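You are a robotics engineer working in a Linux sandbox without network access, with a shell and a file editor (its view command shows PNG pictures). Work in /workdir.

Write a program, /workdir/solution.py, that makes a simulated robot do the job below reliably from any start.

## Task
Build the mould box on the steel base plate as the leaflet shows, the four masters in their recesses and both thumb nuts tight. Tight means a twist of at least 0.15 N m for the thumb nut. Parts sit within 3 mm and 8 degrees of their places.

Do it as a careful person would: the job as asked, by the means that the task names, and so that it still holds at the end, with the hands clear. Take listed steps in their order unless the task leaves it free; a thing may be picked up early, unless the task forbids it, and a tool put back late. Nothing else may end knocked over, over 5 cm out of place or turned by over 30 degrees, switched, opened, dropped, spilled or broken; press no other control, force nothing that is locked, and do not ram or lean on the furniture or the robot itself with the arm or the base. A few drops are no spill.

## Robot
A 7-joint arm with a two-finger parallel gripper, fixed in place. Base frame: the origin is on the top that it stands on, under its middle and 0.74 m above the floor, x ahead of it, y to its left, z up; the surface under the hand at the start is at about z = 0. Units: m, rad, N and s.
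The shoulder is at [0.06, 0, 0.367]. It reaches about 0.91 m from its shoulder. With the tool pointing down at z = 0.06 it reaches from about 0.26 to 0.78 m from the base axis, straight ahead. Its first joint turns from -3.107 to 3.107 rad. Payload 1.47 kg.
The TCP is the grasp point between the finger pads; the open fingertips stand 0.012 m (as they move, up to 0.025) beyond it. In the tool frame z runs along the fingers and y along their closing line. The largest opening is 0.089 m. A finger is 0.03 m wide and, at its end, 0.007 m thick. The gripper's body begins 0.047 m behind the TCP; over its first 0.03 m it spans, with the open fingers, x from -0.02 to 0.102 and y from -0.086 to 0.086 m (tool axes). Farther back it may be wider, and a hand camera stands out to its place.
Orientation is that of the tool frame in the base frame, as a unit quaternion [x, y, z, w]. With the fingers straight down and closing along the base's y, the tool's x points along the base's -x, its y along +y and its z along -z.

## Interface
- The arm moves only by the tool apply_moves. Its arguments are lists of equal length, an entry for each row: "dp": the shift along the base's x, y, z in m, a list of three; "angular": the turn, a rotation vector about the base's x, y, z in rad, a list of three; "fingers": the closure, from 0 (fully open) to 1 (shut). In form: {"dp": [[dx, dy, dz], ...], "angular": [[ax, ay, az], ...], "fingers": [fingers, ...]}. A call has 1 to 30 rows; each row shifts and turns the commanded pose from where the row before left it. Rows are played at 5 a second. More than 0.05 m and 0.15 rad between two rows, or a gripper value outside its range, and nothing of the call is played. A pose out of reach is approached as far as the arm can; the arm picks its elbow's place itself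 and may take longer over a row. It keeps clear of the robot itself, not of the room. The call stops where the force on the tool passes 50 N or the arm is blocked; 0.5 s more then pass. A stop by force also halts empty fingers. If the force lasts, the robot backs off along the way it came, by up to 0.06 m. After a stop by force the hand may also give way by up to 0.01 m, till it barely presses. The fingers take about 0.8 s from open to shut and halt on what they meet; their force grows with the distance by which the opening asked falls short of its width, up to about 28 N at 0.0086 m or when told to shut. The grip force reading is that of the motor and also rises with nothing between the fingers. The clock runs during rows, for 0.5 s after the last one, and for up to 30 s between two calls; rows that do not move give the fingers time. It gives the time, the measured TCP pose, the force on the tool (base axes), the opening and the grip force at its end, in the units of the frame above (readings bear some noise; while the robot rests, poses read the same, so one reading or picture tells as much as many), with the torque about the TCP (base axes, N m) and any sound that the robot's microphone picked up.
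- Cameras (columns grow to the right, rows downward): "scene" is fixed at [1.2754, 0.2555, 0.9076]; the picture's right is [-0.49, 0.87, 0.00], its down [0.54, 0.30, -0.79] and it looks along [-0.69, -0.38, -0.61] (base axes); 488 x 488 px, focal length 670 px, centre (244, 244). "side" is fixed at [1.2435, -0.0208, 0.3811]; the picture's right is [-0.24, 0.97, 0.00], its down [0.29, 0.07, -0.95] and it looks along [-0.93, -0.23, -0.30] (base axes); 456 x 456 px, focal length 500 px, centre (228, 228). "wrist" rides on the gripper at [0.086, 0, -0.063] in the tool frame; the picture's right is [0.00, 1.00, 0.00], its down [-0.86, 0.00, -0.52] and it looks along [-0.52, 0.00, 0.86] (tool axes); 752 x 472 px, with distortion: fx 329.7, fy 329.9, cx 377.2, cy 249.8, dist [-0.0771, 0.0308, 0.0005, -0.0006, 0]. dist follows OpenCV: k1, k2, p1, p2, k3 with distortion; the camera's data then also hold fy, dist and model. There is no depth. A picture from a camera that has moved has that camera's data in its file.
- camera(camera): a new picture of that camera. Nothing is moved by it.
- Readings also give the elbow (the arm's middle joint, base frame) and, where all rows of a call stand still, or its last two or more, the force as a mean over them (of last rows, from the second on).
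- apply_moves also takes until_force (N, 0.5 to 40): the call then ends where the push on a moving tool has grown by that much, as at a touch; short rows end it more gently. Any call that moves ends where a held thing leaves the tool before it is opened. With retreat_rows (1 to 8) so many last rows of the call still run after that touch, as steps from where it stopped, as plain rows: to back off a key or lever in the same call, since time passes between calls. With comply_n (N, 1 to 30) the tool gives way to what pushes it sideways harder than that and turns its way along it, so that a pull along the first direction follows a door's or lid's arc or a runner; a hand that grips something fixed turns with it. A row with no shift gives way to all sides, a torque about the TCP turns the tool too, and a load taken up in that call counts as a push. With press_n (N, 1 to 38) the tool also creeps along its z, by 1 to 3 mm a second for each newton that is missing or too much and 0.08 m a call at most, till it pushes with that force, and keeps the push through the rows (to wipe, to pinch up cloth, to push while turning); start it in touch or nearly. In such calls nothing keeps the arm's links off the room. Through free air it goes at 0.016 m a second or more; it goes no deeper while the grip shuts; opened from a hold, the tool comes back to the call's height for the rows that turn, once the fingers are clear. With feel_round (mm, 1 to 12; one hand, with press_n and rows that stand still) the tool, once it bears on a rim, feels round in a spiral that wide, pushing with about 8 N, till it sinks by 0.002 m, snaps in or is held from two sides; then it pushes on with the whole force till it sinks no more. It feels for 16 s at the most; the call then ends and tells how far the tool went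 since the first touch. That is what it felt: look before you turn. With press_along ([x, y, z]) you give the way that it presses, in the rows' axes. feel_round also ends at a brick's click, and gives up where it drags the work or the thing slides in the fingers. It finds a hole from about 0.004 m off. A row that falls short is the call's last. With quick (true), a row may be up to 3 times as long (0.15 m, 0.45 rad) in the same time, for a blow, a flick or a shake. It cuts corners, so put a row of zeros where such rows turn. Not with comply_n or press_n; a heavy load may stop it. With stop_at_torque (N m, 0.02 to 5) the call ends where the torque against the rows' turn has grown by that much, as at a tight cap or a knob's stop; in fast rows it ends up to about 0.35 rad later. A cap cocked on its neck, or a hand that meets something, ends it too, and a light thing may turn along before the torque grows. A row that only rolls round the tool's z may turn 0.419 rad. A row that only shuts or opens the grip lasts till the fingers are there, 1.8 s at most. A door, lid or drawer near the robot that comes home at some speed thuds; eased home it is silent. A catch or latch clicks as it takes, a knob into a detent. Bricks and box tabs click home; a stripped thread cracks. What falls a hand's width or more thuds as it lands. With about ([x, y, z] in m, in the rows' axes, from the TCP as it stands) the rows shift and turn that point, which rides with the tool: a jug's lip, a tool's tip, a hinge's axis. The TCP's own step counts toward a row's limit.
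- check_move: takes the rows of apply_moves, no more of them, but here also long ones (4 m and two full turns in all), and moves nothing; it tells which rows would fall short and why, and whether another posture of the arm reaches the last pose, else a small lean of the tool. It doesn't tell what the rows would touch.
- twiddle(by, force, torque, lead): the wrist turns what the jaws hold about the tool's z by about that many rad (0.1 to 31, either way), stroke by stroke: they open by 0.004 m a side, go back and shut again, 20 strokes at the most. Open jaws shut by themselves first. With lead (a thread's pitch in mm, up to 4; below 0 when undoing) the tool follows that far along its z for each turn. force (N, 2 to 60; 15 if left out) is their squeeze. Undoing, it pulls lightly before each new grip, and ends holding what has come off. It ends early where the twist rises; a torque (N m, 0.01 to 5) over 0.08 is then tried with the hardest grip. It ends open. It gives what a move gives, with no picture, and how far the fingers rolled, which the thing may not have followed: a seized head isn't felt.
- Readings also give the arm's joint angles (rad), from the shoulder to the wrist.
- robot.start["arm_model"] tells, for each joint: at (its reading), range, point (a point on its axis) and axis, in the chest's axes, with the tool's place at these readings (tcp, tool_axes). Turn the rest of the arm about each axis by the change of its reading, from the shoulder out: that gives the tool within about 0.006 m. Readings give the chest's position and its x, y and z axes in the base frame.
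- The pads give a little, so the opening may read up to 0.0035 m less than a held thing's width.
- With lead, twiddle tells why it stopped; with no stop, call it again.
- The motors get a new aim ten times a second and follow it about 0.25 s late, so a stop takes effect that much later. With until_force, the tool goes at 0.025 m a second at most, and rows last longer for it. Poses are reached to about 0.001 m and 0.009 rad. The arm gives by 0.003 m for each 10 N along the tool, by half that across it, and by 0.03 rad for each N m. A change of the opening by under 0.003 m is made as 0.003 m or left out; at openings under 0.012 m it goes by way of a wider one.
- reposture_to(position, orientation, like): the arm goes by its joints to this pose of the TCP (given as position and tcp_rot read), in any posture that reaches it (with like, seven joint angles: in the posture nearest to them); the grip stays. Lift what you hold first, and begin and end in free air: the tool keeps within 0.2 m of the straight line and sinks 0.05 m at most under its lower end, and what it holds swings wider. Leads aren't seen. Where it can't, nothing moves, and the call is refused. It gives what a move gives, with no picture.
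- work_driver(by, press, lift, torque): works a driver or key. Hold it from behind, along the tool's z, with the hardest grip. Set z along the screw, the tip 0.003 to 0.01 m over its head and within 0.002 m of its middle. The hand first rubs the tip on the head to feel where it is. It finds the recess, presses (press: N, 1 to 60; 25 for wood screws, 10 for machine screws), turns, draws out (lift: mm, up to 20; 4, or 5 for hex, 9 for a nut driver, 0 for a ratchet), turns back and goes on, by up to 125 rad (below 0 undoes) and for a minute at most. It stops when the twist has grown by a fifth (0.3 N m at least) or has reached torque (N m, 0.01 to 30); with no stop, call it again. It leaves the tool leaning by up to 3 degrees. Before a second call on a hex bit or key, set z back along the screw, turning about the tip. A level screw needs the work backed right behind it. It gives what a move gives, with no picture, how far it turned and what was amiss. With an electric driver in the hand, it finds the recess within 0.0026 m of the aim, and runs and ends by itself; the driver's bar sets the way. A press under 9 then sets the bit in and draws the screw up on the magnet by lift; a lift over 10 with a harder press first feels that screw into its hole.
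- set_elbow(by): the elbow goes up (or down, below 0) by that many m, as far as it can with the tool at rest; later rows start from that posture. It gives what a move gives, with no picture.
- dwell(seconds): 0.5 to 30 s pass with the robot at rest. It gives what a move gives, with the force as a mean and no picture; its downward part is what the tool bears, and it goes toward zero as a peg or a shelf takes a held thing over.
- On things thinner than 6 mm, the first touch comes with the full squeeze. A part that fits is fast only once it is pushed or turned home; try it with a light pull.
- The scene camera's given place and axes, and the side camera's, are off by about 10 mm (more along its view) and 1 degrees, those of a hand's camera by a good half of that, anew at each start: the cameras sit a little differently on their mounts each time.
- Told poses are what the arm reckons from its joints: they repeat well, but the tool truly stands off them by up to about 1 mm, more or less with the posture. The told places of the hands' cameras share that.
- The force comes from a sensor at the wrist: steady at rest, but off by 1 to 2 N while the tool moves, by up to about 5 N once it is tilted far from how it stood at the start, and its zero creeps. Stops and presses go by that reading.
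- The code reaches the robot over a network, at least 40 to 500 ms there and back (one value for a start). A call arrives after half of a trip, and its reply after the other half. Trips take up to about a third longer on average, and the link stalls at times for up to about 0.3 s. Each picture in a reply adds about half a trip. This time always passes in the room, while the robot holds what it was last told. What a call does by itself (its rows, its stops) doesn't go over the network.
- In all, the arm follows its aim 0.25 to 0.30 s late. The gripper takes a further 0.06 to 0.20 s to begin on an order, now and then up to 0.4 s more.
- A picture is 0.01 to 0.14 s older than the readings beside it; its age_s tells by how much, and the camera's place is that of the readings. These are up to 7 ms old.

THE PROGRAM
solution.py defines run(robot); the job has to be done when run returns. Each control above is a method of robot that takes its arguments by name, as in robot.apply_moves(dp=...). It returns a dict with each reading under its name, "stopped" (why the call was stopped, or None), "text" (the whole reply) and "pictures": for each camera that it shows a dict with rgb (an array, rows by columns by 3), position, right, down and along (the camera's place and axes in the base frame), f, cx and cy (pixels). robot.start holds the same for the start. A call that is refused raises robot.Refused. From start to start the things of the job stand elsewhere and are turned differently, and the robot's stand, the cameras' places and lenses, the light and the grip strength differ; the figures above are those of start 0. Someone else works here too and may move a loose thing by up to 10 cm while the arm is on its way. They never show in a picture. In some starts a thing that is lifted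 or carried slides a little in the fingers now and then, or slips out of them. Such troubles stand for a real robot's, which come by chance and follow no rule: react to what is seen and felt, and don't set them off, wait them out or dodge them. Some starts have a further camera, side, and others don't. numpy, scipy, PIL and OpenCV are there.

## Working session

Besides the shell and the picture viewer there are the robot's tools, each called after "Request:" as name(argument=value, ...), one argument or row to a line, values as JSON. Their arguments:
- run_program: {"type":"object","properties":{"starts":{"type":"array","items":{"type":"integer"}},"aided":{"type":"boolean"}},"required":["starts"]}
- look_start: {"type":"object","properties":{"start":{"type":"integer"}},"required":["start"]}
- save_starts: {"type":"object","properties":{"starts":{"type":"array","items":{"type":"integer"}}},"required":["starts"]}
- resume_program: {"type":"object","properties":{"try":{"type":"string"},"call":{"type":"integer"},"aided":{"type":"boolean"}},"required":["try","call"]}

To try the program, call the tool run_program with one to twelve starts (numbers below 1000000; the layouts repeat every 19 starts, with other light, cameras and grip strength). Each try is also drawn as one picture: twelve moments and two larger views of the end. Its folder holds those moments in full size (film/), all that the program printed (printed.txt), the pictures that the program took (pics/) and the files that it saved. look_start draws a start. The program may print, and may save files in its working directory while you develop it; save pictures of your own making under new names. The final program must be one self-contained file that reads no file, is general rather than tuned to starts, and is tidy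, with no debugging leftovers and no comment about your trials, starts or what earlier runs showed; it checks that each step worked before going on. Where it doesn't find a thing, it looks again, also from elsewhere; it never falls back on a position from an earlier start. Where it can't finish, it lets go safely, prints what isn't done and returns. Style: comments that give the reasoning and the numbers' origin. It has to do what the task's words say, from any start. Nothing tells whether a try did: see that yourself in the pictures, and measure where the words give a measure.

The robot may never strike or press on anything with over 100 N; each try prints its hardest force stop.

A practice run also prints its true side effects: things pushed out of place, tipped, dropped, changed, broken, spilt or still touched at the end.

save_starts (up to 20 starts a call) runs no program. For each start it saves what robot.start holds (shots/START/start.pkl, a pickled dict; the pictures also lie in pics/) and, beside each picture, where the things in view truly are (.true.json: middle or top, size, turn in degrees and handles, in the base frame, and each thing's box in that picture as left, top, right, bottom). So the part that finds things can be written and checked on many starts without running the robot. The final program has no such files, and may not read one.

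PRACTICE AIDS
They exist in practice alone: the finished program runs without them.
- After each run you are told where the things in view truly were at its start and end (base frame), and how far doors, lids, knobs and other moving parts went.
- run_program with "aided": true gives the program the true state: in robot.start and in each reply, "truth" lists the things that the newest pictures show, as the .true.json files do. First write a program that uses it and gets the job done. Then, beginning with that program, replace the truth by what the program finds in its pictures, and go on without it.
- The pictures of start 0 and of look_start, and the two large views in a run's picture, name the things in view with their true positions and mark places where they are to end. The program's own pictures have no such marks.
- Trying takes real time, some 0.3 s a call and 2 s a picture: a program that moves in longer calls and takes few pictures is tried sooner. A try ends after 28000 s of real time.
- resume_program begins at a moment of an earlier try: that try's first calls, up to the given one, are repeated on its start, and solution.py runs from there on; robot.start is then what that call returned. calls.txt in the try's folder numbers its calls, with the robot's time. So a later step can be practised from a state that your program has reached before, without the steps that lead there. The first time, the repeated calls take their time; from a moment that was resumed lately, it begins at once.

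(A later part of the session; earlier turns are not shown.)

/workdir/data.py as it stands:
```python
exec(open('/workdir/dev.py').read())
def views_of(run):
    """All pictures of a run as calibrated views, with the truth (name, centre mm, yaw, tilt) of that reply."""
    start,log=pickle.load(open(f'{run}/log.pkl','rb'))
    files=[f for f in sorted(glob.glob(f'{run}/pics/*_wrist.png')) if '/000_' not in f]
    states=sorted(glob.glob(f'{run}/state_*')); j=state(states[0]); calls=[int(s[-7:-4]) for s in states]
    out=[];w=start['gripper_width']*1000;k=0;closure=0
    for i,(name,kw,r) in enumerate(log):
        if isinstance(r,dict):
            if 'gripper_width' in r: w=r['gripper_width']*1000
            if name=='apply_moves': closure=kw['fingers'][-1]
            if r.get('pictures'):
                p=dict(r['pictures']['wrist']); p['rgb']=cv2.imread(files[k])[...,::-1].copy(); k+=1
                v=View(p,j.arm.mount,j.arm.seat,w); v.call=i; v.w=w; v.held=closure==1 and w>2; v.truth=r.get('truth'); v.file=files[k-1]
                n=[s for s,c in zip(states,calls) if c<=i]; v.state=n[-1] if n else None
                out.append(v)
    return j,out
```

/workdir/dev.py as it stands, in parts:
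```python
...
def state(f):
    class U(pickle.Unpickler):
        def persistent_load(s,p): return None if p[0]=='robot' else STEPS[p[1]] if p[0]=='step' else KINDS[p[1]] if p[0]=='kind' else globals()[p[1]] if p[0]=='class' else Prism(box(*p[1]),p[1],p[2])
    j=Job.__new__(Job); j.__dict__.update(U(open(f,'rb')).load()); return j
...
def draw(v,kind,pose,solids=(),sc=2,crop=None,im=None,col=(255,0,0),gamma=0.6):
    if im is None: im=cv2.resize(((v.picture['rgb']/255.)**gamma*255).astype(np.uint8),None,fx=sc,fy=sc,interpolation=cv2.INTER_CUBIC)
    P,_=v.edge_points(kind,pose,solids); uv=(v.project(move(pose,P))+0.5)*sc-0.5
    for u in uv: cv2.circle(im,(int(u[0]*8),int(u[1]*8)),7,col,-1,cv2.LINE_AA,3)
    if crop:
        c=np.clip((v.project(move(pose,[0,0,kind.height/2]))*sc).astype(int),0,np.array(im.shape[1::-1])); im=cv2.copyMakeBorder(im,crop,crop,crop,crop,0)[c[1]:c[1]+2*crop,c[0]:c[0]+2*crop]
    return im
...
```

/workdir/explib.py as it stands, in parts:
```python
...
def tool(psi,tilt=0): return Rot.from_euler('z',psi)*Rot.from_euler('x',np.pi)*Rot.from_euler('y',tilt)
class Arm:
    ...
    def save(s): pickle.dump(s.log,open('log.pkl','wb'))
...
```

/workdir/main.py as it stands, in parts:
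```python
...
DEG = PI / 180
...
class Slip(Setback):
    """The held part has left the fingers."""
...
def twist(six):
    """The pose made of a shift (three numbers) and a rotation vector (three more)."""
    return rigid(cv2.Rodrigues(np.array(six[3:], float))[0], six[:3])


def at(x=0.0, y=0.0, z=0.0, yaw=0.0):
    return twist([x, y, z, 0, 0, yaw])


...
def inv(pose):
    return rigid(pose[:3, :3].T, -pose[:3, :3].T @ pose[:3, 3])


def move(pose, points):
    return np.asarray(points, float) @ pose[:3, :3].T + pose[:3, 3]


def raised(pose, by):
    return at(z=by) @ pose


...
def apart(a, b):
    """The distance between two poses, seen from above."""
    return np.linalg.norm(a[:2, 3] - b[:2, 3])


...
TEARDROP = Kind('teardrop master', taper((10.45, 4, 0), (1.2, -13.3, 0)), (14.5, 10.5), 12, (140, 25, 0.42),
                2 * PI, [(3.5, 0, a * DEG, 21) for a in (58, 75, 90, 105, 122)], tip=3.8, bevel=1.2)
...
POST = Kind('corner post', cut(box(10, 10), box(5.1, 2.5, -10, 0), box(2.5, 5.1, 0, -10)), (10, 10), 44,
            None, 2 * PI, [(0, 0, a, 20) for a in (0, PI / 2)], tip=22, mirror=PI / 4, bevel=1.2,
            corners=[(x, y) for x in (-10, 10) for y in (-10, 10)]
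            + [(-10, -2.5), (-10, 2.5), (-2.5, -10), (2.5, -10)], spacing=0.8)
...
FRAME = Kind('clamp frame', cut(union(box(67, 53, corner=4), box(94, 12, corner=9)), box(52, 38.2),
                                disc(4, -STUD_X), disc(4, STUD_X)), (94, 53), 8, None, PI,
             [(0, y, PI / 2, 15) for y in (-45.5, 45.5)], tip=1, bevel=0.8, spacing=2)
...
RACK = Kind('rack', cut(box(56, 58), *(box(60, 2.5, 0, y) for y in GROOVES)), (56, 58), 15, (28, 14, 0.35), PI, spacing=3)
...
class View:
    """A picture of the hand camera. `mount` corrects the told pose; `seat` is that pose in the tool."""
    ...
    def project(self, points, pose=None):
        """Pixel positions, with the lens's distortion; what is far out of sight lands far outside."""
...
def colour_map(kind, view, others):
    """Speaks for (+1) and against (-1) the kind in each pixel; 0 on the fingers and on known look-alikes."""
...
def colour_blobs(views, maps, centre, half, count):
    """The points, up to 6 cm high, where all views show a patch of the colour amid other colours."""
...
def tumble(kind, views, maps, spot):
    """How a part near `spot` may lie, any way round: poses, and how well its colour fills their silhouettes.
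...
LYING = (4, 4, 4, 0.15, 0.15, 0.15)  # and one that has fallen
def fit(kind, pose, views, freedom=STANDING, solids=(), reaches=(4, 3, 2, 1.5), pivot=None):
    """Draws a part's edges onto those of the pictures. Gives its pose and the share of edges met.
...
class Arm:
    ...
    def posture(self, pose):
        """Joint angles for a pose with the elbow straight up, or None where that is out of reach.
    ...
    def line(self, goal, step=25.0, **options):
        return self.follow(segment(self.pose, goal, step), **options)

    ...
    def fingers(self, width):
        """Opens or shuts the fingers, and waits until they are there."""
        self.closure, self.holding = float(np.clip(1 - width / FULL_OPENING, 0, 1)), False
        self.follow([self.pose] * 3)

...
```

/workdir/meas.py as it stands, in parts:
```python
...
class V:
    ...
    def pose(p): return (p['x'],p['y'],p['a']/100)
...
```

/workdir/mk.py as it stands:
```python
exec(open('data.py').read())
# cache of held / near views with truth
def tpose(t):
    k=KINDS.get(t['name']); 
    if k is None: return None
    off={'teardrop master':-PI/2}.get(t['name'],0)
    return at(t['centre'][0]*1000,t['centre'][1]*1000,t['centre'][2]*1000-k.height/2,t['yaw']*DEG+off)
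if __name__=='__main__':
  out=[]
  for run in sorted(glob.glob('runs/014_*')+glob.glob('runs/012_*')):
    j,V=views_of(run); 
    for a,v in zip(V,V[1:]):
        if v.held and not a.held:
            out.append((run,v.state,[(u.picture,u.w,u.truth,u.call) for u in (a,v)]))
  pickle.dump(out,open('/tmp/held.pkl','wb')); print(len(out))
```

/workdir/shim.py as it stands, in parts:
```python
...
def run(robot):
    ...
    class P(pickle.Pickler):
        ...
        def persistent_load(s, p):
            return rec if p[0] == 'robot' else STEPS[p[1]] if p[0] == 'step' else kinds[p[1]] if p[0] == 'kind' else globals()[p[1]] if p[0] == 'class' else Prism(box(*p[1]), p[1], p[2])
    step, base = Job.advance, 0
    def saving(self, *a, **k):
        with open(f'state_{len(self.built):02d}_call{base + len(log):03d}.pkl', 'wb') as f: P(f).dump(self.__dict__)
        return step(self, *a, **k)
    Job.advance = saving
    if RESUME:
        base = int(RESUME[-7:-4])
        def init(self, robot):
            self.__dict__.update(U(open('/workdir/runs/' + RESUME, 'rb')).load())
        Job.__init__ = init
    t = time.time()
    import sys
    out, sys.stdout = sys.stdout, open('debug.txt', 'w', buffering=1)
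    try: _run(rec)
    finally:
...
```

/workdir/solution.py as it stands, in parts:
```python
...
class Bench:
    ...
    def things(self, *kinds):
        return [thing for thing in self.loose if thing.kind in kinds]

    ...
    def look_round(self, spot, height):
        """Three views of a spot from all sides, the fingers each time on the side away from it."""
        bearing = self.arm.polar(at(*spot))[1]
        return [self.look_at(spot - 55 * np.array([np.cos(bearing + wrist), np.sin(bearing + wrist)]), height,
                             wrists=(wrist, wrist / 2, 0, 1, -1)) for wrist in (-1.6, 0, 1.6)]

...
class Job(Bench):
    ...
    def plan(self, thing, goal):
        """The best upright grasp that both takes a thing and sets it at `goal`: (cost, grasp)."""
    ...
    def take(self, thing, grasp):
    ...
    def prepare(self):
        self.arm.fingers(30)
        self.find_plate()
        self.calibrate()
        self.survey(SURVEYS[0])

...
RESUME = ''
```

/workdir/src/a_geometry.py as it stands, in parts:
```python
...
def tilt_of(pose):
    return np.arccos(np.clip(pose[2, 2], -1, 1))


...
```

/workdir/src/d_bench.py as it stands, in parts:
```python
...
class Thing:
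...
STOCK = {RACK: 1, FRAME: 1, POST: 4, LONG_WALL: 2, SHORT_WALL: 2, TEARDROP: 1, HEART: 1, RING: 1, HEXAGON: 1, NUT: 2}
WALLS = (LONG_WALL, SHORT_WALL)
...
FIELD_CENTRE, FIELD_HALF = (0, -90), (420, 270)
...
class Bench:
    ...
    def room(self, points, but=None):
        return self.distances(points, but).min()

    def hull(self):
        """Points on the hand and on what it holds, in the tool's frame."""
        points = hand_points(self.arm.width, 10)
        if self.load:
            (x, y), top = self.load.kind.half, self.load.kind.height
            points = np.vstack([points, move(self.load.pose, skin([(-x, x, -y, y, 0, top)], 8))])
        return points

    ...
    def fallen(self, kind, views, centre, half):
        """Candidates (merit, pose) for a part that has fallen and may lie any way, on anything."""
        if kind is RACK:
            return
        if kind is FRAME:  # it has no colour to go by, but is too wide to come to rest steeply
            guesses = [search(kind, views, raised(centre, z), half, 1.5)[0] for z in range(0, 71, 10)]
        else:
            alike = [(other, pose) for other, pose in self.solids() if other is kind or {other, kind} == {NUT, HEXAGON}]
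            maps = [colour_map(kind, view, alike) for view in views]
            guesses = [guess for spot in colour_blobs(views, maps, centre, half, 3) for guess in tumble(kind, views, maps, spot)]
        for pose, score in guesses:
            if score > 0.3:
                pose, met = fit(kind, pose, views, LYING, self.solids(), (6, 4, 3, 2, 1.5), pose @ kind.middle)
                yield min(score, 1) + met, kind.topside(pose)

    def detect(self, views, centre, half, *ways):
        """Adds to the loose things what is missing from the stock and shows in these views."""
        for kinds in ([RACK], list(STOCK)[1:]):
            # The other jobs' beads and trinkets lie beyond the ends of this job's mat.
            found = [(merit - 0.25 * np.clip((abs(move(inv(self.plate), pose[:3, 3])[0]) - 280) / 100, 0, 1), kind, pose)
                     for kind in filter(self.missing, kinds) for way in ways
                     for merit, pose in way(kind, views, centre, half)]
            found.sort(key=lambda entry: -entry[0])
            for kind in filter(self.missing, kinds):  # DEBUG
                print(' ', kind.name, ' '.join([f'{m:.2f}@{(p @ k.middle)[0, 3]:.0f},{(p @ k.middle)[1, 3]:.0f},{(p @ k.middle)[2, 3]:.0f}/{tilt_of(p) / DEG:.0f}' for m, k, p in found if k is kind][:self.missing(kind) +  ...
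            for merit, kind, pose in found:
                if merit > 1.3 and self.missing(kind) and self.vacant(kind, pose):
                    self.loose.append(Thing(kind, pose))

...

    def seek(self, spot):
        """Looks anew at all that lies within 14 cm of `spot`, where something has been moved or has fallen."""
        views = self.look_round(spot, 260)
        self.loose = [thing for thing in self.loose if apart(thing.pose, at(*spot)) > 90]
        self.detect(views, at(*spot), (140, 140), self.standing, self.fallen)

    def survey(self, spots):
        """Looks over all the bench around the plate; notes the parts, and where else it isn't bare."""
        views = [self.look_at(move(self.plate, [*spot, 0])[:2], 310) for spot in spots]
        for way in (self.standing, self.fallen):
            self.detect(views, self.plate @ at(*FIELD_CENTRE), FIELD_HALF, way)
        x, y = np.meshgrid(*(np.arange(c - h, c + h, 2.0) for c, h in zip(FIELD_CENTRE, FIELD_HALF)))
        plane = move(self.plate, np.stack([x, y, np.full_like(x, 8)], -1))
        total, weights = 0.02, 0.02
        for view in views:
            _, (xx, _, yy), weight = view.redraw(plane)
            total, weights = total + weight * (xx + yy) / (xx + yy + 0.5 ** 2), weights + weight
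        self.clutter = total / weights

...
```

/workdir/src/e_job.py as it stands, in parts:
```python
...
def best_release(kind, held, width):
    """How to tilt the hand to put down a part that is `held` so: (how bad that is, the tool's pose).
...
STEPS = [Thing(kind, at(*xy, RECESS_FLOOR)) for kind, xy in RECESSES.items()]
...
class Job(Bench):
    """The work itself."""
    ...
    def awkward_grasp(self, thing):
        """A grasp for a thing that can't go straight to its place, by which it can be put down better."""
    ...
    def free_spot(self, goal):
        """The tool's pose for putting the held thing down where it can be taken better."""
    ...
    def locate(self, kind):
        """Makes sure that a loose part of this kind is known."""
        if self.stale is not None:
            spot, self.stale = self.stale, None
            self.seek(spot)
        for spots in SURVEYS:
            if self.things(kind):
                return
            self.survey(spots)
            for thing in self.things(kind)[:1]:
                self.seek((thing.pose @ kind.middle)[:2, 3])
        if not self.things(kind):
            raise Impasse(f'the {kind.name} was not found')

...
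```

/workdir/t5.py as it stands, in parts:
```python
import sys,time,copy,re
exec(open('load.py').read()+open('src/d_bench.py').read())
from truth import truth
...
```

```bash
cd /workdir && python3 - <<'E'
s=open('src/d_bench.py').read()
a=s.index("    def detect(self"); b=s.index("            found.sort(")
s=s[:a]+'''    def detect(self, views, centre, half, lost=()):
        """Adds to the loose things what is missing from the stock and shows here; `lost` kinds may have fallen."""
        for kinds in ([RACK], list(STOCK)[1:], lost):
            way = self.fallen if kinds is lost else self.standing
            # The other jobs' beads and trinkets lie beyond the ends of this job's mat.
            found = [(merit - 0.25 * np.clip((abs(move(inv(self.plate), pose[:3, 3])[0]) - 280) / 100, 0, 1), kind, pose)
                     for kind in filter(self.missing, kinds) for merit, pose in way(kind, views, centre, half)]
'''+s[b:]
s=s.replace('''        if kind is RACK:
            return
''','')
s=s.replace("def seek(self, spot):","def seek(self, spot, lost):").replace("(140, 140), self.standing, self.fallen)","(140, 140), lost)")
s=s.replace("def survey(self, spots):","def survey(self, spots, lost=()):").replace('''        for way in (self.standing, self.fallen):
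            self.detect(views, self.plate @ at(*FIELD_CENTRE), FIELD_HALF, way)
''','''        self.detect(views, self.plate @ at(*FIELD_CENTRE), FIELD_HALF, lost)
''')
open('src/d_bench.py','w').write(s)
s=open('src/e_job.py').read()
s=s.replace('''        if self.stale is not None:
            spot, self.stale = self.stale, None
            self.seek(spot)
''','''        lost = WALLS if kind in WALLS else (kind,)
        if self.stale is not None:
            self.seek(self.stale, lost)
            self.stale = None
''').replace("            self.survey(spots)\n","            self.survey(spots, (kind,))\n").replace("self.seek((thing.pose @ kind.middle)[:2, 3])","self.seek((thing.pose @ kind.middle)[:2, 3], lost)")
open('src/e_job.py','w').write(s)
E
cat > drop.py <<'E'


# ---- practice: let parts go in the air, to try the recovery
_take, _dropped, _rng = Job.take, set(), np.random.default_rng(SEED + int(__import__('os').getcwd().split('start')[-1].split('/')[0] or 0) if 'start' in __import__('os').getcwd() else SEED)
def _dropping(self, thing, grasp):
    _take(self, thing, grasp)
    n = len(self.built)
    if n in DROPS and n not in _dropped:
        _dropped.add(n); arm = self.arm
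        arm.line(raised(arm.pose, 35), 10)
        up = arm.pose
        t = np.r_[_rng.uniform(-1, 1, 2) * [0.6, 0.55], _rng.uniform(-0.5, 0.5)]
        if thing.kind is FRAME: t *= 0.3
        if thing.kind in WALLS: t[1] *= 0.4
        goal = at(*_rng.uniform(-20, 20, 2), 10) @ up @ twist([0, 0, 0, *t])
        if arm.posture(goal) is not None and self.room(move(goal, self.hull())) > 3: arm.line(goal, 10)
        print(f'DROP {thing.kind.name} {(t / DEG).round()}')
        arm.fingers(70)
        arm.line(raised(up, 20), 10)
        raise Slip('dropped for practice')
Job.take = _dropping
E
cat > build.sh <<'E'
#!/bin/bash
# [DROPS=0,1,..] ./build.sh [final | RUN/state_file.pkl]
cd /workdir; cat src/a_*.py src/b_*.py src/c_*.py src/d_*.py src/e_*.py > main.py
if [ "$1" == "final" ]; then grep -v '# DEBUG$' main.py > solution.py; else (cat main.py; if [ -n "$DROPS" ]; then echo "DROPS, SEED = [$DROPS], ${SEED:-0}"; cat drop.py; fi; cat shim.py; [ -n "$EXTRA" ] && cat $EXTRA; echo "RESUME = '$1'") > solution.py; fi
python3 -c "import ast;ast.parse(open('/workdir/solution.py').read())"
E
./build.sh; cat > r4.py <<'E'
exec(open('mk.py').read().split("if __name__")[0])
for run,call,kind in (('runs/014_start15',90,TEARDROP),('runs/014_start5',229,POST)):
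    j,V=views_of(run)
    S=[v for v in V if v.call>call][:2]
    j=state(S[0].state); j.load=None
    T=[t for t in S[1].truth if t['name']==kind.name and t['tilt']>20]; print(T)
    c=np.array(T[0]['centre'])*1000
    j.loose=[t for t in j.loose if t.kind is not kind or apart(t.pose,at(*c))>80]
    t0=time.time(); j.detect(S,at(c[0]+20,c[1]-20),(140,140),(kind,)); print(time.time()-t0)
    th=j.loose[-1]
    cv2.imwrite(f'/tmp/a{call}.png',np.hstack([draw(v,kind,th.pose,sc=5,crop=200) for v in S])[...,::-1])
    t0=time.time(); j.failed=[]; g=j.awkward_grasp(th); tool=th.pose@g.tool; print(time.time()-t0,np.arccos(-tool[2,2])/DEG,g.width,best_release(kind,inv(g.tool),g.width))
    j.loose.remove(th); j.load=Thing(kind,inv(g.tool)); j.grasp=g; t0=time.time(); tool=j.free_spot(STEPS[4 if kind is POST else 1].pose); print(time.time()-t0,(tool@j.load.pose).round(2))
cv2.imwrite('/tmp/a.png',np.hstack([cv2.imread(f'/tmp/a{c}.png') for c in (90,229)]))
E
python3 r4.py
```

```text
[{'name': 'teardrop master', 'centre': [0.694, -0.086, 0.008], 'size': [0.021, 0.029, 0.012], 'yaw': 52.0, 'tilt': 90, 'foot_top_z': [-0.008, 0.025]}]
  rack 0.75@587,-29,8/0 0.72@581,-99,7/0
  teardrop master 1.11@695,-86,6/0 0.84@619,-127,6/0
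  teardrop master 
3.840644598007202
  awkward 2.2 of 312
1.7217204570770264 1.303228910417746e-05 4 (np.float64(1.92395291199999e-06), array([[ 1.        ,  0.        ,  0.        ,  0.        ],
       [ 0.        , -1.        , -0.        ,  0.        ],
       [ 0.        ,  0.        , -1.        , 40.35273449],
       [ 0.        ,  0.        ,  0.        ,  1.        ]]))
0.5609011650085449 [[   0.99    0.15    0.    464.17]
 [  -0.15    0.99   -0.   -380.35]
 [  -0.      0.      1.     -0.2 ]
 [   0.      0.      0.      1.  ]]
[{'name': 'corner post', 'centre': [0.355, 0.28, 0.01], 'size': [0.02, 0.02, 0.044], 'yaw': 138.0, 'tilt': 90, 'foot_top_z': [0.0, 0.02]}]
  rack 1.47@339,128,7/0 0.88@309,278,8/0
  corner post 0.74@351,268,22/0 0.66@394,147,22/0
  corner post 
3.483219623565674
  awkward inf of 0Traceback (most recent call last):
  File "/workdir/r4.py", line 12, in <module>
    t0=time.time(); j.failed=[]; g=j.awkward_grasp(th); tool=th.pose@g.tool; print(time.time()-t0,np.arccos(-tool[2,2])/DEG,g.width,best_release(kind,inv(g.tool),g.width))
                                   ~~~~~~~~~~~~~~~^^^^
  File "<string>", line 1190, in awkward_grasp
Setback: the rack cannot be reached
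```

View /tmp/a.png

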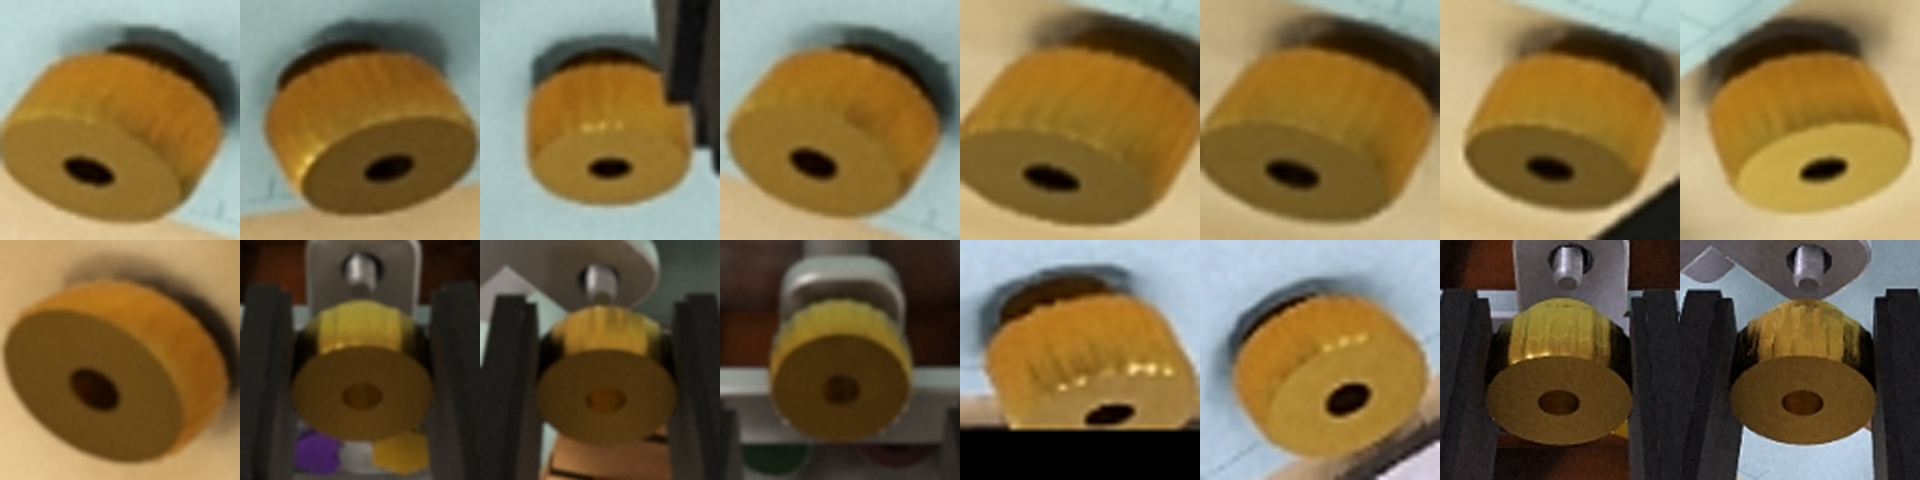

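```bash
cd /workdir && cat > r5.py <<'E'
exec(open('mk.py').read().split("if __name__")[0])
ims=[]
for run,call,kind in (('runs/014_start15',90,TEARDROP),('runs/014_start5',229,POST)):
    j,V=views_of(run)
    S=[v for v in V if v.call>call][:2]
    T=[t for t in S[1].truth if t['name']==kind.name and t['tilt']>20]
    c=np.array(T[0]['centre'])*1000
    maps=[colour_map(kind,v,[]) for v in S]
    B=colour_blobs(S,maps,at(c[0]+20,c[1]-20),(140,140),3); print(c,np.round(B))
    t0=time.time(); F=tumble(kind,S,maps,B[0]); print(time.time()-t0)
    for p,s in F:
        q,met=fit(kind,p,S,LYING,(),(6,4,3,2,1.5),p@kind.middle); print(round(s,2),round(met,2),(q@kind.middle)[:3,3].round(1),tilt_of(q)/DEG)
    for v,m in zip(S,maps):
        ims.append(draw(v,kind,q,sc=5,crop=150)); u=v.project(c).astype(int); mm=cv2.resize((m[u[1]-30:u[1]+30,u[0]-30:u[0]+30]*127+128).astype(np.uint8),(300,300)); ims.append(np.dstack([mm]*3))
cv2.imwrite('/tmp/a.png',np.vstack([np.hstack(ims[:4]),np.hstack(ims[4:])])[...,::-1])
E
python3 r5.py
```

```text
[694. -86.   8.] [[ 842. -238.    4.]
 [ 694.  -84.    4.]
 [ 852.   32.   40.]]
0.6464486122131348
0.13 0.43 [ 834.  -241.7   14.7] 56.650165630273506
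0.13 0.46 [ 834.1 -240.1   15.1] 56.93488532997596
0.13 0.47 [ 833.5 -241.2   15.3] 56.33280726140858
[355. 280.  10.] [[513. 146.  28.]
 [513. 276.  58.]
 [351. 274.  22.]]
0.4722113609313965
0.67 0.57 [523.4 135.7  30.4] 42.14116916372749
0.66 0.57 [523.4 135.7  30.4] 42.2592778395482
0.66 0.52 [520.6 138.3  28.3] 36.31012651284357
```

View /tmp/a.png

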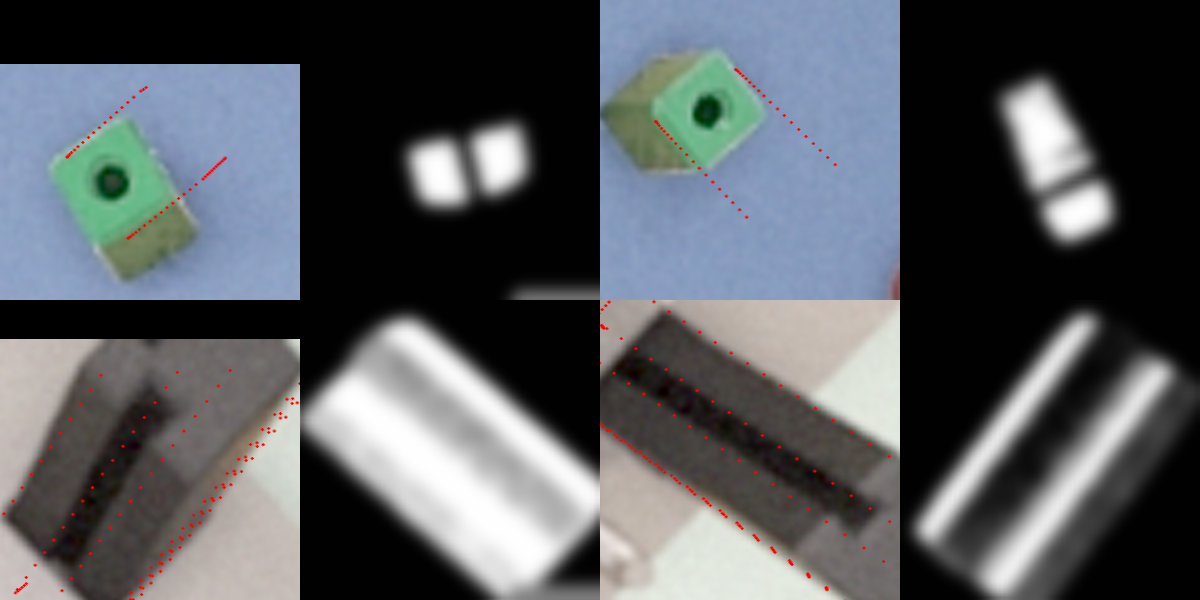

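```bash
cd /workdir && cat > x_dropall.py <<'E'

def _work(self):
    import pickle
    self.prepare()
    self.seek(self.things(RACK)[0].pose[:2, 3], ())
    Job.advance = lambda s: None
    order = [0, 4, 13, 1, 5, 8, 2, 6, 10, 3, 14, 9, 7, 11, 12]
    for n in order:
        step = STEPS[n]
        try:
            self.built = []; _dropped.clear()
            cost, grasp, thing = min(((*self.plan(t, step.pose), t) for t in self.things(step.kind)), key=lambda p: p[0], default=(np.inf, 0, 0))
            if cost == np.inf: continue
            self.take(thing, grasp)
        except Slip:
            self.load = None; self.arm.fingers(30)
            spot = self.arm.pose[:2, 3]
            self.look_round(spot, 260)
            print('SEEN', step.kind.name, spot.round(), len(self.arm.robot.log))
            self.arm.robot.save(self)
        except Setback as s:
            print('Trying', s)
Job.work = _work
E
python3 - <<'E'
s=open('/workdir/shim.py').read()
s=s.replace("    def saving(self, *a, **k):\n        with open(f'state_{len(self.built):02d}_call{base + len(log):03d}.pkl', 'wb') as f: P(f).dump(self.__dict__)\n","    def save(self):\n        with open(f'state_{len(self.built):02d}_call{base + len(log):04d}.pkl', 'wb') as f: P(f).dump(self.__dict__)\n    rec.save, rec.log = save, log\n    def saving(self, *a, **k):\n        save(self)\n")
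s=s.replace("base = int(RESUME[-7:-4])","base = int(RESUME.split('call')[-1][:-4])")
open('/workdir/shim.py','w').write(s)
s=open('/workdir/data.py').read()
s=s.replace("states=sorted(glob.glob(f'{run}/state_*'))","states=sorted(glob.glob(f'{run}/state_*'),key=callno)").replace("[int(s[-7:-4]) for s in states]","[callno(s) for s in states]").replace("def views_of","def callno(s): return int(s.split('call')[-1][:-4])\ndef views_of")
open('/workdir/data.py','w').write(s)
E
DROPS=0 EXTRA=x_dropall.py ./build.sh; tail -5 solution.py
```

```text
            self.arm.robot.save(self)
        except Setback as s:
            print('Trying', s)
Job.work = _work
RESUME = ''
```

Request:
run_program(
  starts=[0,3,9,12,16,17],
  aided=true,
)

```text
start 0: the program ran to its end; ended at 808 s after 425 calls; force stops 0; side effects: none; picture: runs/015_start0/film.png
truly, at the start (base frame, m): ring master middle [0.383, -0.173, 0.006], turned -53.0 degrees; hexagon master middle [0.562, -0.154, 0.006], turned 25.0 degrees; teardrop master middle [0.288, -0.441, 0.006], turned 129.0 degrees; heart master middle [0.469, -0.205, 0.006], turned 144.0 degrees; corner post middle [0.417, -0.221, 0.022], turned 39.0 degrees; corner post middle [0.505, -0.441, 0.022], turned 33.0 degrees; corner post middle [0.184, -0.422, 0.022], turned 153.0 degrees; corner post middle [0.239, -0.056, 0.022], turned -179.0 degrees; long wall middle [0.223, -0.326, 0.024], turned -165.0 degrees; long wall middle [0.231, -0.355, 0.024], turned -165.0 degrees; short wall middle [0.208, -0.268, 0.024], turned -165.0 degrees; short wall middle [0.215, -0.297, 0.024], turned -165.0 degrees; clamp frame middle [0.638, -0.319, 0.004], turned -100.0 degrees; thumb nut middle [0.641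, -0.068, 0.008], turned -69.0 degrees; thumb nut middle [0.449, -0.146, 0.008], turned -145.0 degrees; hair slide middle [0.056, -0.435, 0.006], turned -176.0 degrees
truly, at the end (base frame, m): ring master middle [0.393, -0.199, 0.006], turned -76.0 degrees; hexagon master middle [0.518, -0.144, 0.006], turned 44.0 degrees; teardrop master middle [0.303, -0.442, 0.006], turned -142.0 degrees; heart master middle [0.454, -0.229, 0.011], turned 166.0 degrees; corner post middle [0.415, -0.222, 0.022], turned 32.0 degrees; corner post middle [0.479, -0.45, 0.01], turned 170.0 degrees; corner post middle [0.26, -0.441, 0.01], turned 22.0 degrees; corner post middle [0.239, -0.056, 0.022], turned -179.0 degrees; long wall middle [0.193, -0.277, 0.021], turned -164.0 degrees; long wall middle [0.231, -0.355, 0.024], turned -165.0 degrees; short wall middle [0.179, -0.284, 0.017], turned -165.0 degrees; short wall middle [0.213, -0.313, 0.017], turned -165.0 degrees; clamp frame middle [0.623, -0.327, 0.004], turned -106.0 degrees; thumb nut middle [0.664, -0.135, 0.008], turned -63.0 degrees; thumb nut middle [0.449, -0.146, 0.008], turned -145.0 degrees; moulding base plate middle [0.424, -0.325, 0.033], turned 180.0 degrees
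Trying the thumb nut is not where it was seen
Trying the long wall is not where it was seen
Trying the thumb nut is not where it was seen
Done.
real 887 cpu 58

start 3: the program ran to its end; ended at 1007 s after 497 calls; force stops 0; side effects: none; picture: runs/015_start3/film.png
truly, at the start (base frame, m): ring master middle [0.652, -0.205, 0.006], turned -44.0 degrees; hexagon master middle [0.439, -0.28, 0.006], turned 177.0 degrees; teardrop master middle [0.728, -0.172, 0.006], turned 129.0 degrees; heart master middle [0.578, -0.252, 0.006], turned 163.0 degrees; corner post middle [0.583, 0.059, 0.022], turned -167.0 degrees; corner post middle [0.518, -0.264, 0.022], turned -109.0 degrees; corner post middle [0.695, -0.096, 0.022], turned 105.0 degrees; corner post middle [0.634, -0.019, 0.022], turned -65.0 degrees; long wall middle [0.701, -0.276, 0.024], turned -45.0 degrees; long wall middle [0.722, -0.255, 0.024], turned -45.0 degrees; short wall middle [0.658, -0.319, 0.024], turned -45.0 degrees; short wall middle [0.68, -0.298, 0.024], turned -45.0 degrees; clamp frame middle [0.459, 0.054, 0.004], turned 47.0 degrees; thumb nut middle [0.234, 0.016, 0.008], turned -46.0 degrees; thumb nut middle [0.304, -0.012, 0.008], turned -93.0 degrees; moulding base plate middle [0.566, -0.107, 0.033], turned -45.0 degrees
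truly, at the end (base frame, m): ring master middle [0.7, -0.159, 0.006], turned 49.0 degrees; hexagon master middle [0.426, -0.292, 0.006], turned 83.0 degrees; teardrop master middle [0.768, -0.14, 0.006], turned 101.0 degrees; heart master middle [0.62, -0.241, 0.006], turned 97.0 degrees; corner post middle [0.598, 0.012, 0.01], turned 49.0 degrees; corner post middle [0.526, -0.312, 0.01], turned 1.0 degrees; corner post middle [0.708, -0.04, 0.01], turned 174.0 degrees; corner post middle [0.654, 0.002, 0.01], turned 117.0 degrees; long wall middle [0.74, -0.309, 0.017], turned -37.0 degrees; long wall middle [0.722, -0.256, 0.024], turned -45.0 degrees; short wall middle [0.608, -0.324, 0.002], turned -57.0 degrees; short wall middle [0.67, -0.261, 0.019], turned -60.0 degrees; clamp frame middle [0.492, 0.048, 0.004], turned 50.0 degrees; thumb nut middle [0.234, 0.016, 0.008], turned -46.0 degrees; thumb nut middle [0.299, -0.011, 0.011], turned -71.0 degrees; moulding base plate middle [0.566, -0.107, 0.033], turned -45.0 degrees
Done.
real 1079 cpu 57

start 9: the program ran to its end; ended at 1041 s after 504 calls; force stops 0; side effects: none; picture: runs/015_start9/film.png
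truly, at the start (base frame, m): ring master middle [0.551, -0.357, 0.006], turned -96.0 degrees; hexagon master middle [0.416, -0.027, 0.006], turned 2.0 degrees; teardrop master middle [0.371, -0.127, 0.006], turned -140.0 degrees; heart master middle [0.336, 0.058, 0.006], turned 34.0 degrees; corner post middle [0.46, -0.325, 0.022], turned -175.0 degrees; corner post middle [0.339, -0.346, 0.022], turned 14.0 degrees; corner post middle [0.328, 0.001, 0.022], turned -116.0 degrees; corner post middle [0.391, -0.353, 0.022], turned -112.0 degrees; long wall middle [0.266, -0.258, 0.024], turned 160.0 degrees; long wall middle [0.256, -0.286, 0.024], turned 160.0 degrees; short wall middle [0.287, -0.202, 0.024], turned 160.0 degrees; short wall middle [0.276, -0.23, 0.024], turned 160.0 degrees; clamp frame middle [0.651, -0.191, 0.004], turned -93.0 degrees; thumb nut middle [0.631, -0.003, 0.008], turned -150.0 degrees; thumb nut middle [0.684, 0.013, 0.008], turned 94.0 degrees; moulding base plate middle [0.474, -0.225, 0.033], turned 180.0 degrees
truly, at the end (base frame, m): ring master middle [0.601, -0.33, 0.006], turned -94.0 degrees; hexagon master middle [0.464, -0.124, 0.006], turned -57.0 degrees; teardrop master middle [0.324, -0.1, 0.008], turned -99.0 degrees; heart master middle [0.332, 0.054, 0.006], turned 141.0 degrees; corner post middle [0.497, -0.321, 0.01], turned 54.0 degrees; corner post middle [0.333, -0.335, 0.01], turned -14.0 degrees; corner post middle [0.313, -0.005, 0.01], turned -48.0 degrees; corner post middle [0.396, -0.353, 0.01], turned -143.0 degrees; long wall middle [0.257, -0.244, 0.017], turned 141.0 degrees; long wall middle [0.289, -0.209, 0.021], turned 143.0 degrees; short wall middle [0.262, -0.176, 0.017], turned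 157.0 degrees; short wall middle [0.351, -0.234, 0.01], turned -108.0 degrees; clamp frame middle [0.646, -0.218, 0.004], turned -84.0 degrees; thumb nut middle [0.622, -0.009, 0.013], turned 151.0 degrees; thumb nut middle [0.709, -0.027, 0.013], turned 32.0 degrees; white bead middle [0.791, -0.243, 0.006], turned 73.0 degrees
Trying the ring master is not where it was seen
Done.
real 1057 cpu 59

start 12: the program ran to its end; ended at 888 s after 505 calls; force stops 0; side effects: none; picture: runs/015_start12/film.png
truly, at the start (base frame, m): ring master middle [0.532, -0.086, 0.006], turned -33.0 degrees; hexagon master middle [0.563, -0.451, 0.006], turned 92.0 degrees; teardrop master middle [0.474, -0.143, 0.006], turned -74.0 degrees; heart master middle [0.414, -0.075, 0.006], turned -139.0 degrees; corner post middle [0.339, -0.425, 0.022], turned -46.0 degrees; corner post middle [0.436, -0.206, 0.022], turned 101.0 degrees; corner post middle [0.451, -0.434, 0.022], turned -86.0 degrees; corner post middle [0.316, -0.362, 0.022], turned -56.0 degrees; long wall middle [0.256, -0.285, 0.024], turned -176.0 degrees; long wall middle [0.258, -0.315, 0.024], turned -176.0 degrees; short wall middle [0.251, -0.225, 0.024], turned -176.0 degrees; short wall middle [0.253, -0.255, 0.024], turned -176.0 degrees; clamp frame middle [0.704, -0.333, 0.004], turned -94.0 degrees; thumb nut middle [0.676, -0.141, 0.008], turned 89.0 degrees; thumb nut middle [0.521, -0.23, 0.008], turned -15.0 degrees; moulding base plate middle [0.474, -0.325, 0.033], turned 180.0 degrees
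truly, at the end (base frame, m): ring master middle [0.531, -0.082, 0.006], turned -16.0 degrees; hexagon master middle [0.577, -0.437, 0.006], turned 47.0 degrees; teardrop master middle [0.474, -0.146, 0.006], turned -78.0 degrees; heart master middle [0.527, -0.157, 0.011], turned -8.0 degrees; corner post middle [0.323, -0.456, 0.01], turned -66.0 degrees; corner post middle [0.482, -0.242, 0.022], turned 92.0 degrees; corner post middle [0.409, -0.444, 0.01], turned -106.0 degrees; corner post middle [0.317, -0.361, 0.022], turned -61.0 degrees; long wall middle [0.258, -0.154, 0.005], turned -180.0 degrees; long wall middle [0.243, -0.347, 0.002], turned -176.0 degrees; short wall middle [0.338, -0.139, 0.002], turned 110.0 degrees; short wall middle [0.214, -0.145, 0.002], turned -142.0 degrees; clamp frame middle [0.71, -0.351, 0.004], turned -100.0 degrees; thumb nut middle [0.694, -0.167, 0.008], turned -17.0 degrees; thumb nut middle [0.495, -0.162, 0.008], turned 90.0 degrees; mould box leaflet middle [0.537, -0.588, 0.133], turned -179.0 degrees
Trying the fingers did not get the teardrop master
Done.
real 969 cpu 56

start 16: the program ran to its end; ended at 809 s after 424 calls; force stops 0; side effects: none; picture: runs/015_start16/film.png
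truly, at the start (base frame, m): ring master middle [0.529, -0.045, 0.006], turned 47.0 degrees; hexagon master middle [0.518, -0.44, 0.006], turned -155.0 degrees; teardrop master middle [0.611, -0.174, 0.006], turned -125.0 degrees; heart master middle [0.593, -0.425, 0.006], turned 96.0 degrees; corner post middle [0.372, -0.399, 0.022], turned 103.0 degrees; corner post middle [0.495, -0.147, 0.022], turned -144.0 degrees; corner post middle [0.328, -0.142, 0.022], turned 17.0 degrees; corner post middle [0.417, -0.217, 0.022], turned 54.0 degrees; long wall middle [0.307, -0.294, 0.024], turned 178.0 degrees; long wall middle [0.306, -0.324, 0.024], turned 178.0 degrees; short wall middle [0.309, -0.234, 0.024], turned 178.0 degrees; short wall middle [0.308, -0.264, 0.024], turned 178.0 degrees; clamp frame middle [0.736, -0.312, 0.004], turned -103.0 degrees; thumb nut middle [0.484, -0.195, 0.008], turned -74.0 degrees; thumb nut middle [0.79, -0.176, 0.008], turned 8.0 degrees
truly, at the end (base frame, m): ring master middle [0.556, -0.021, 0.006], turned 36.0 degrees; hexagon master middle [0.509, -0.45, 0.006], turned 85.0 degrees; teardrop master middle [0.546, -0.166, 0.006], turned -127.0 degrees; heart master middle [0.59, -0.409, 0.006], turned 125.0 degrees; corner post middle [0.392, -0.394, 0.01], turned 93.0 degrees; corner post middle [0.492, -0.124, 0.022], turned 128.0 degrees; corner post middle [0.328, -0.142, 0.022], turned 17.0 degrees; corner post middle [0.421, -0.185, 0.01], turned -80.0 degrees; long wall middle [0.335, -0.37, 0.002], turned -174.0 degrees; long wall middle [0.283, -0.434, 0.002], turned -177.0 degrees; short wall middle [0.308, -0.204, 0.009], turned 178.0 degrees; short wall middle [0.319, -0.274, 0.017], turned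 178.0 degrees; clamp frame middle [0.751, -0.309, 0.004], turned -109.0 degrees; thumb nut middle [0.484, -0.153, 0.008], turned 0.0 degrees; thumb nut middle [0.79, -0.176, 0.008], turned 8.0 degrees; moulding base plate middle [0.524, -0.325, 0.033], turned 180.0 degrees
Trying the teardrop master is not where it was seen
Trying the corner post is not where it was seen
Trying the corner post is not where it was seen
Done.
real 895 cpu 57

start 17: the program ran to its end; ended at 847 s after 473 calls; force stops 0; side effects: none; picture: runs/015_start17/film.png
truly, at the start (base frame, m): ring master middle [0.363, -0.156, 0.006], turned -36.0 degrees; hexagon master middle [0.636, -0.231, 0.006], turned 171.0 degrees; teardrop master middle [0.262, -0.411, 0.006], turned 33.0 degrees; heart master middle [0.422, -0.162, 0.006], turned -96.0 degrees; corner post middle [0.35, -0.396, 0.022], turned -141.0 degrees; corner post middle [0.396, -0.43, 0.022], turned 89.0 degrees; corner post middle [0.491, -0.233, 0.022], turned 159.0 degrees; corner post middle [0.493, -0.459, 0.022], turned 5.0 degrees; long wall middle [0.309, -0.3, 0.024], turned -180.0 degrees; long wall middle [0.309, -0.33, 0.024], turned -180.0 degrees; short wall middle [0.309, -0.24, 0.024], turned -180.0 degrees; short wall middle [0.309, -0.27, 0.024], turned -180.0 degrees; clamp frame middle [0.761, -0.289, 0.004], turned -89.0 degrees; thumb nut middle [0.555, -0.447, 0.008], turned -76.0 degrees; thumb nut middle [0.644, -0.165, 0.008], turned 130.0 degrees; wall rack middle [0.309, -0.285, 0.008], turned -180.0 degrees
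truly, at the end (base frame, m): ring master middle [0.331, -0.143, 0.006], turned -28.0 degrees; hexagon master middle [0.646, -0.211, 0.012], turned -75.0 degrees; teardrop master middle [0.228, -0.482, 0.006], turned 14.0 degrees; heart master middle [0.529, -0.172, 0.006], turned -24.0 degrees; corner post middle [0.296, -0.432, 0.01], turned 176.0 degrees; corner post middle [0.392, -0.399, 0.01], turned 162.0 degrees; corner post middle [0.441, -0.227, 0.01], turned 70.0 degrees; corner post middle [0.52, -0.459, 0.01], turned -161.0 degrees; long wall middle [0.3, -0.298, 0.017], turned -161.0 degrees; long wall middle [0.311, -0.334, 0.024], turned -178.0 degrees; short wall middle [0.273, -0.245, 0.017], turned -162.0 degrees; short wall middle [0.286, -0.161, 0.002], turned 155.0 degrees; clamp frame middle [0.761, -0.289, 0.004], turned -89.0 degrees; thumb nut middle [0.549, -0.439, 0.008], turned -110.0 degrees; thumb nut middle [0.706, -0.209, 0.008], turned -81.0 degrees; wall rack middle [0.31, -0.287, 0.008], turned -178.0 degrees
Trying the long wall is not where it was seen
Done.
real 902 cpu 57
```

```bash
cd /workdir && cat > mkdrop.py <<'E'
exec(open('mk.py').read().split("if __name__")[0])
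out=[]
for run in sorted(glob.glob('runs/015_*')):
    j,V=views_of(run)
    for l in open(run+'/debug.txt'):
        m=re.match(r'SEEN (.*) \[\s*(\S+)\s+(\S+)\s*\] (\d+)',l)
        if m:
            call=int(m[4]); S=[v for v in V if v.call<call][-3:]
            T={}
            for v in S:
                for t in v.truth:
                    if t['name']==m[1]: T[tuple(t['centre'])]=t
            out.append((run,m[1],np.array([float(m[2]),float(m[3])]),f'{run}/state_00_call{call:04d}.pkl',[(v.picture,v.w) for v in S],list(T.values())))
pickle.dump(out,open('/tmp/drops.pkl','wb')); print(len(out))
ims=[]
for run,name,spot,st,P,T in out:
    if 'wall' in name or 'nut' in name:
        j=state(st); v=View(P[1][0],j.arm.mount,j.arm.seat,P[1][1]); u=v.project([*spot,15]).astype(int); h=120 if 'wall' in name else 70
        if 'nut' in name:
            c=min((np.array(t['centre'])*1000 for t in T),key=lambda c:np.linalg.norm(c[:2]-spot)); u=v.project(c).astype(int); h=30
        ims.append((name,cv2.resize(cv2.copyMakeBorder(v.picture['rgb'],h,h,h,h,0)[u[1]:u[1]+2*h,u[0]:u[0]+2*h],(240,240),interpolation=cv2.INTER_CUBIC)))
ims=[i for n,i in ims if 'wall' in n]+[i for n,i in ims if 'nut' in n]; ims+=[ims[0]*0]*(-len(ims)%7)
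cv2.imwrite('/tmp/a.png',np.vstack([np.hstack(ims[i:i+7]) for i in range(0,len(ims),7)])[...,::-1])
E
python3 mkdrop.py; grep -h -B1 -A0 "Trying" runs/015_*/debug.txt | grep -v '^--' | paste - - | cut -c1-150
```

```text
77
  near: met 0.03 moved [ 0.4 -1.  -0. ] 0.0	Trying the thumb nut is not where it was seen
  near: met 0.34 moved [-0.4 -2.   0. ] 2.0	Trying the long wall is not where it was seen
  near: met 0.04 moved [ 0.7 -0.6 -0. ] 0.0	Trying the thumb nut is not where it was seen
  grip 29.7 of 21 stop stopped in row 4: the force on the tool changed by as much as was asked; the commanded pose now lies on the row's line, as far 
  near: met 0.05 moved [ 0.2  0.2 -0. ] 3.6	Trying the teardrop master is not where it was seen
  near: met 0.15 moved [-0.3  0.8  0. ] 1.0	Trying the corner post is not where it was seen
  near: met 0.18 moved [ 1.4 -0.1 -0. ] -2.1	Trying the corner post is not where it was seen
  near: met 0.23 moved [ 0.1  0.3 -0. ] -0.6	Trying the long wall is not where it was seen
  near: met 0.10 moved [-0.8  0.2 -0. ] 0.0	Trying the ring master is not where it was seen
```

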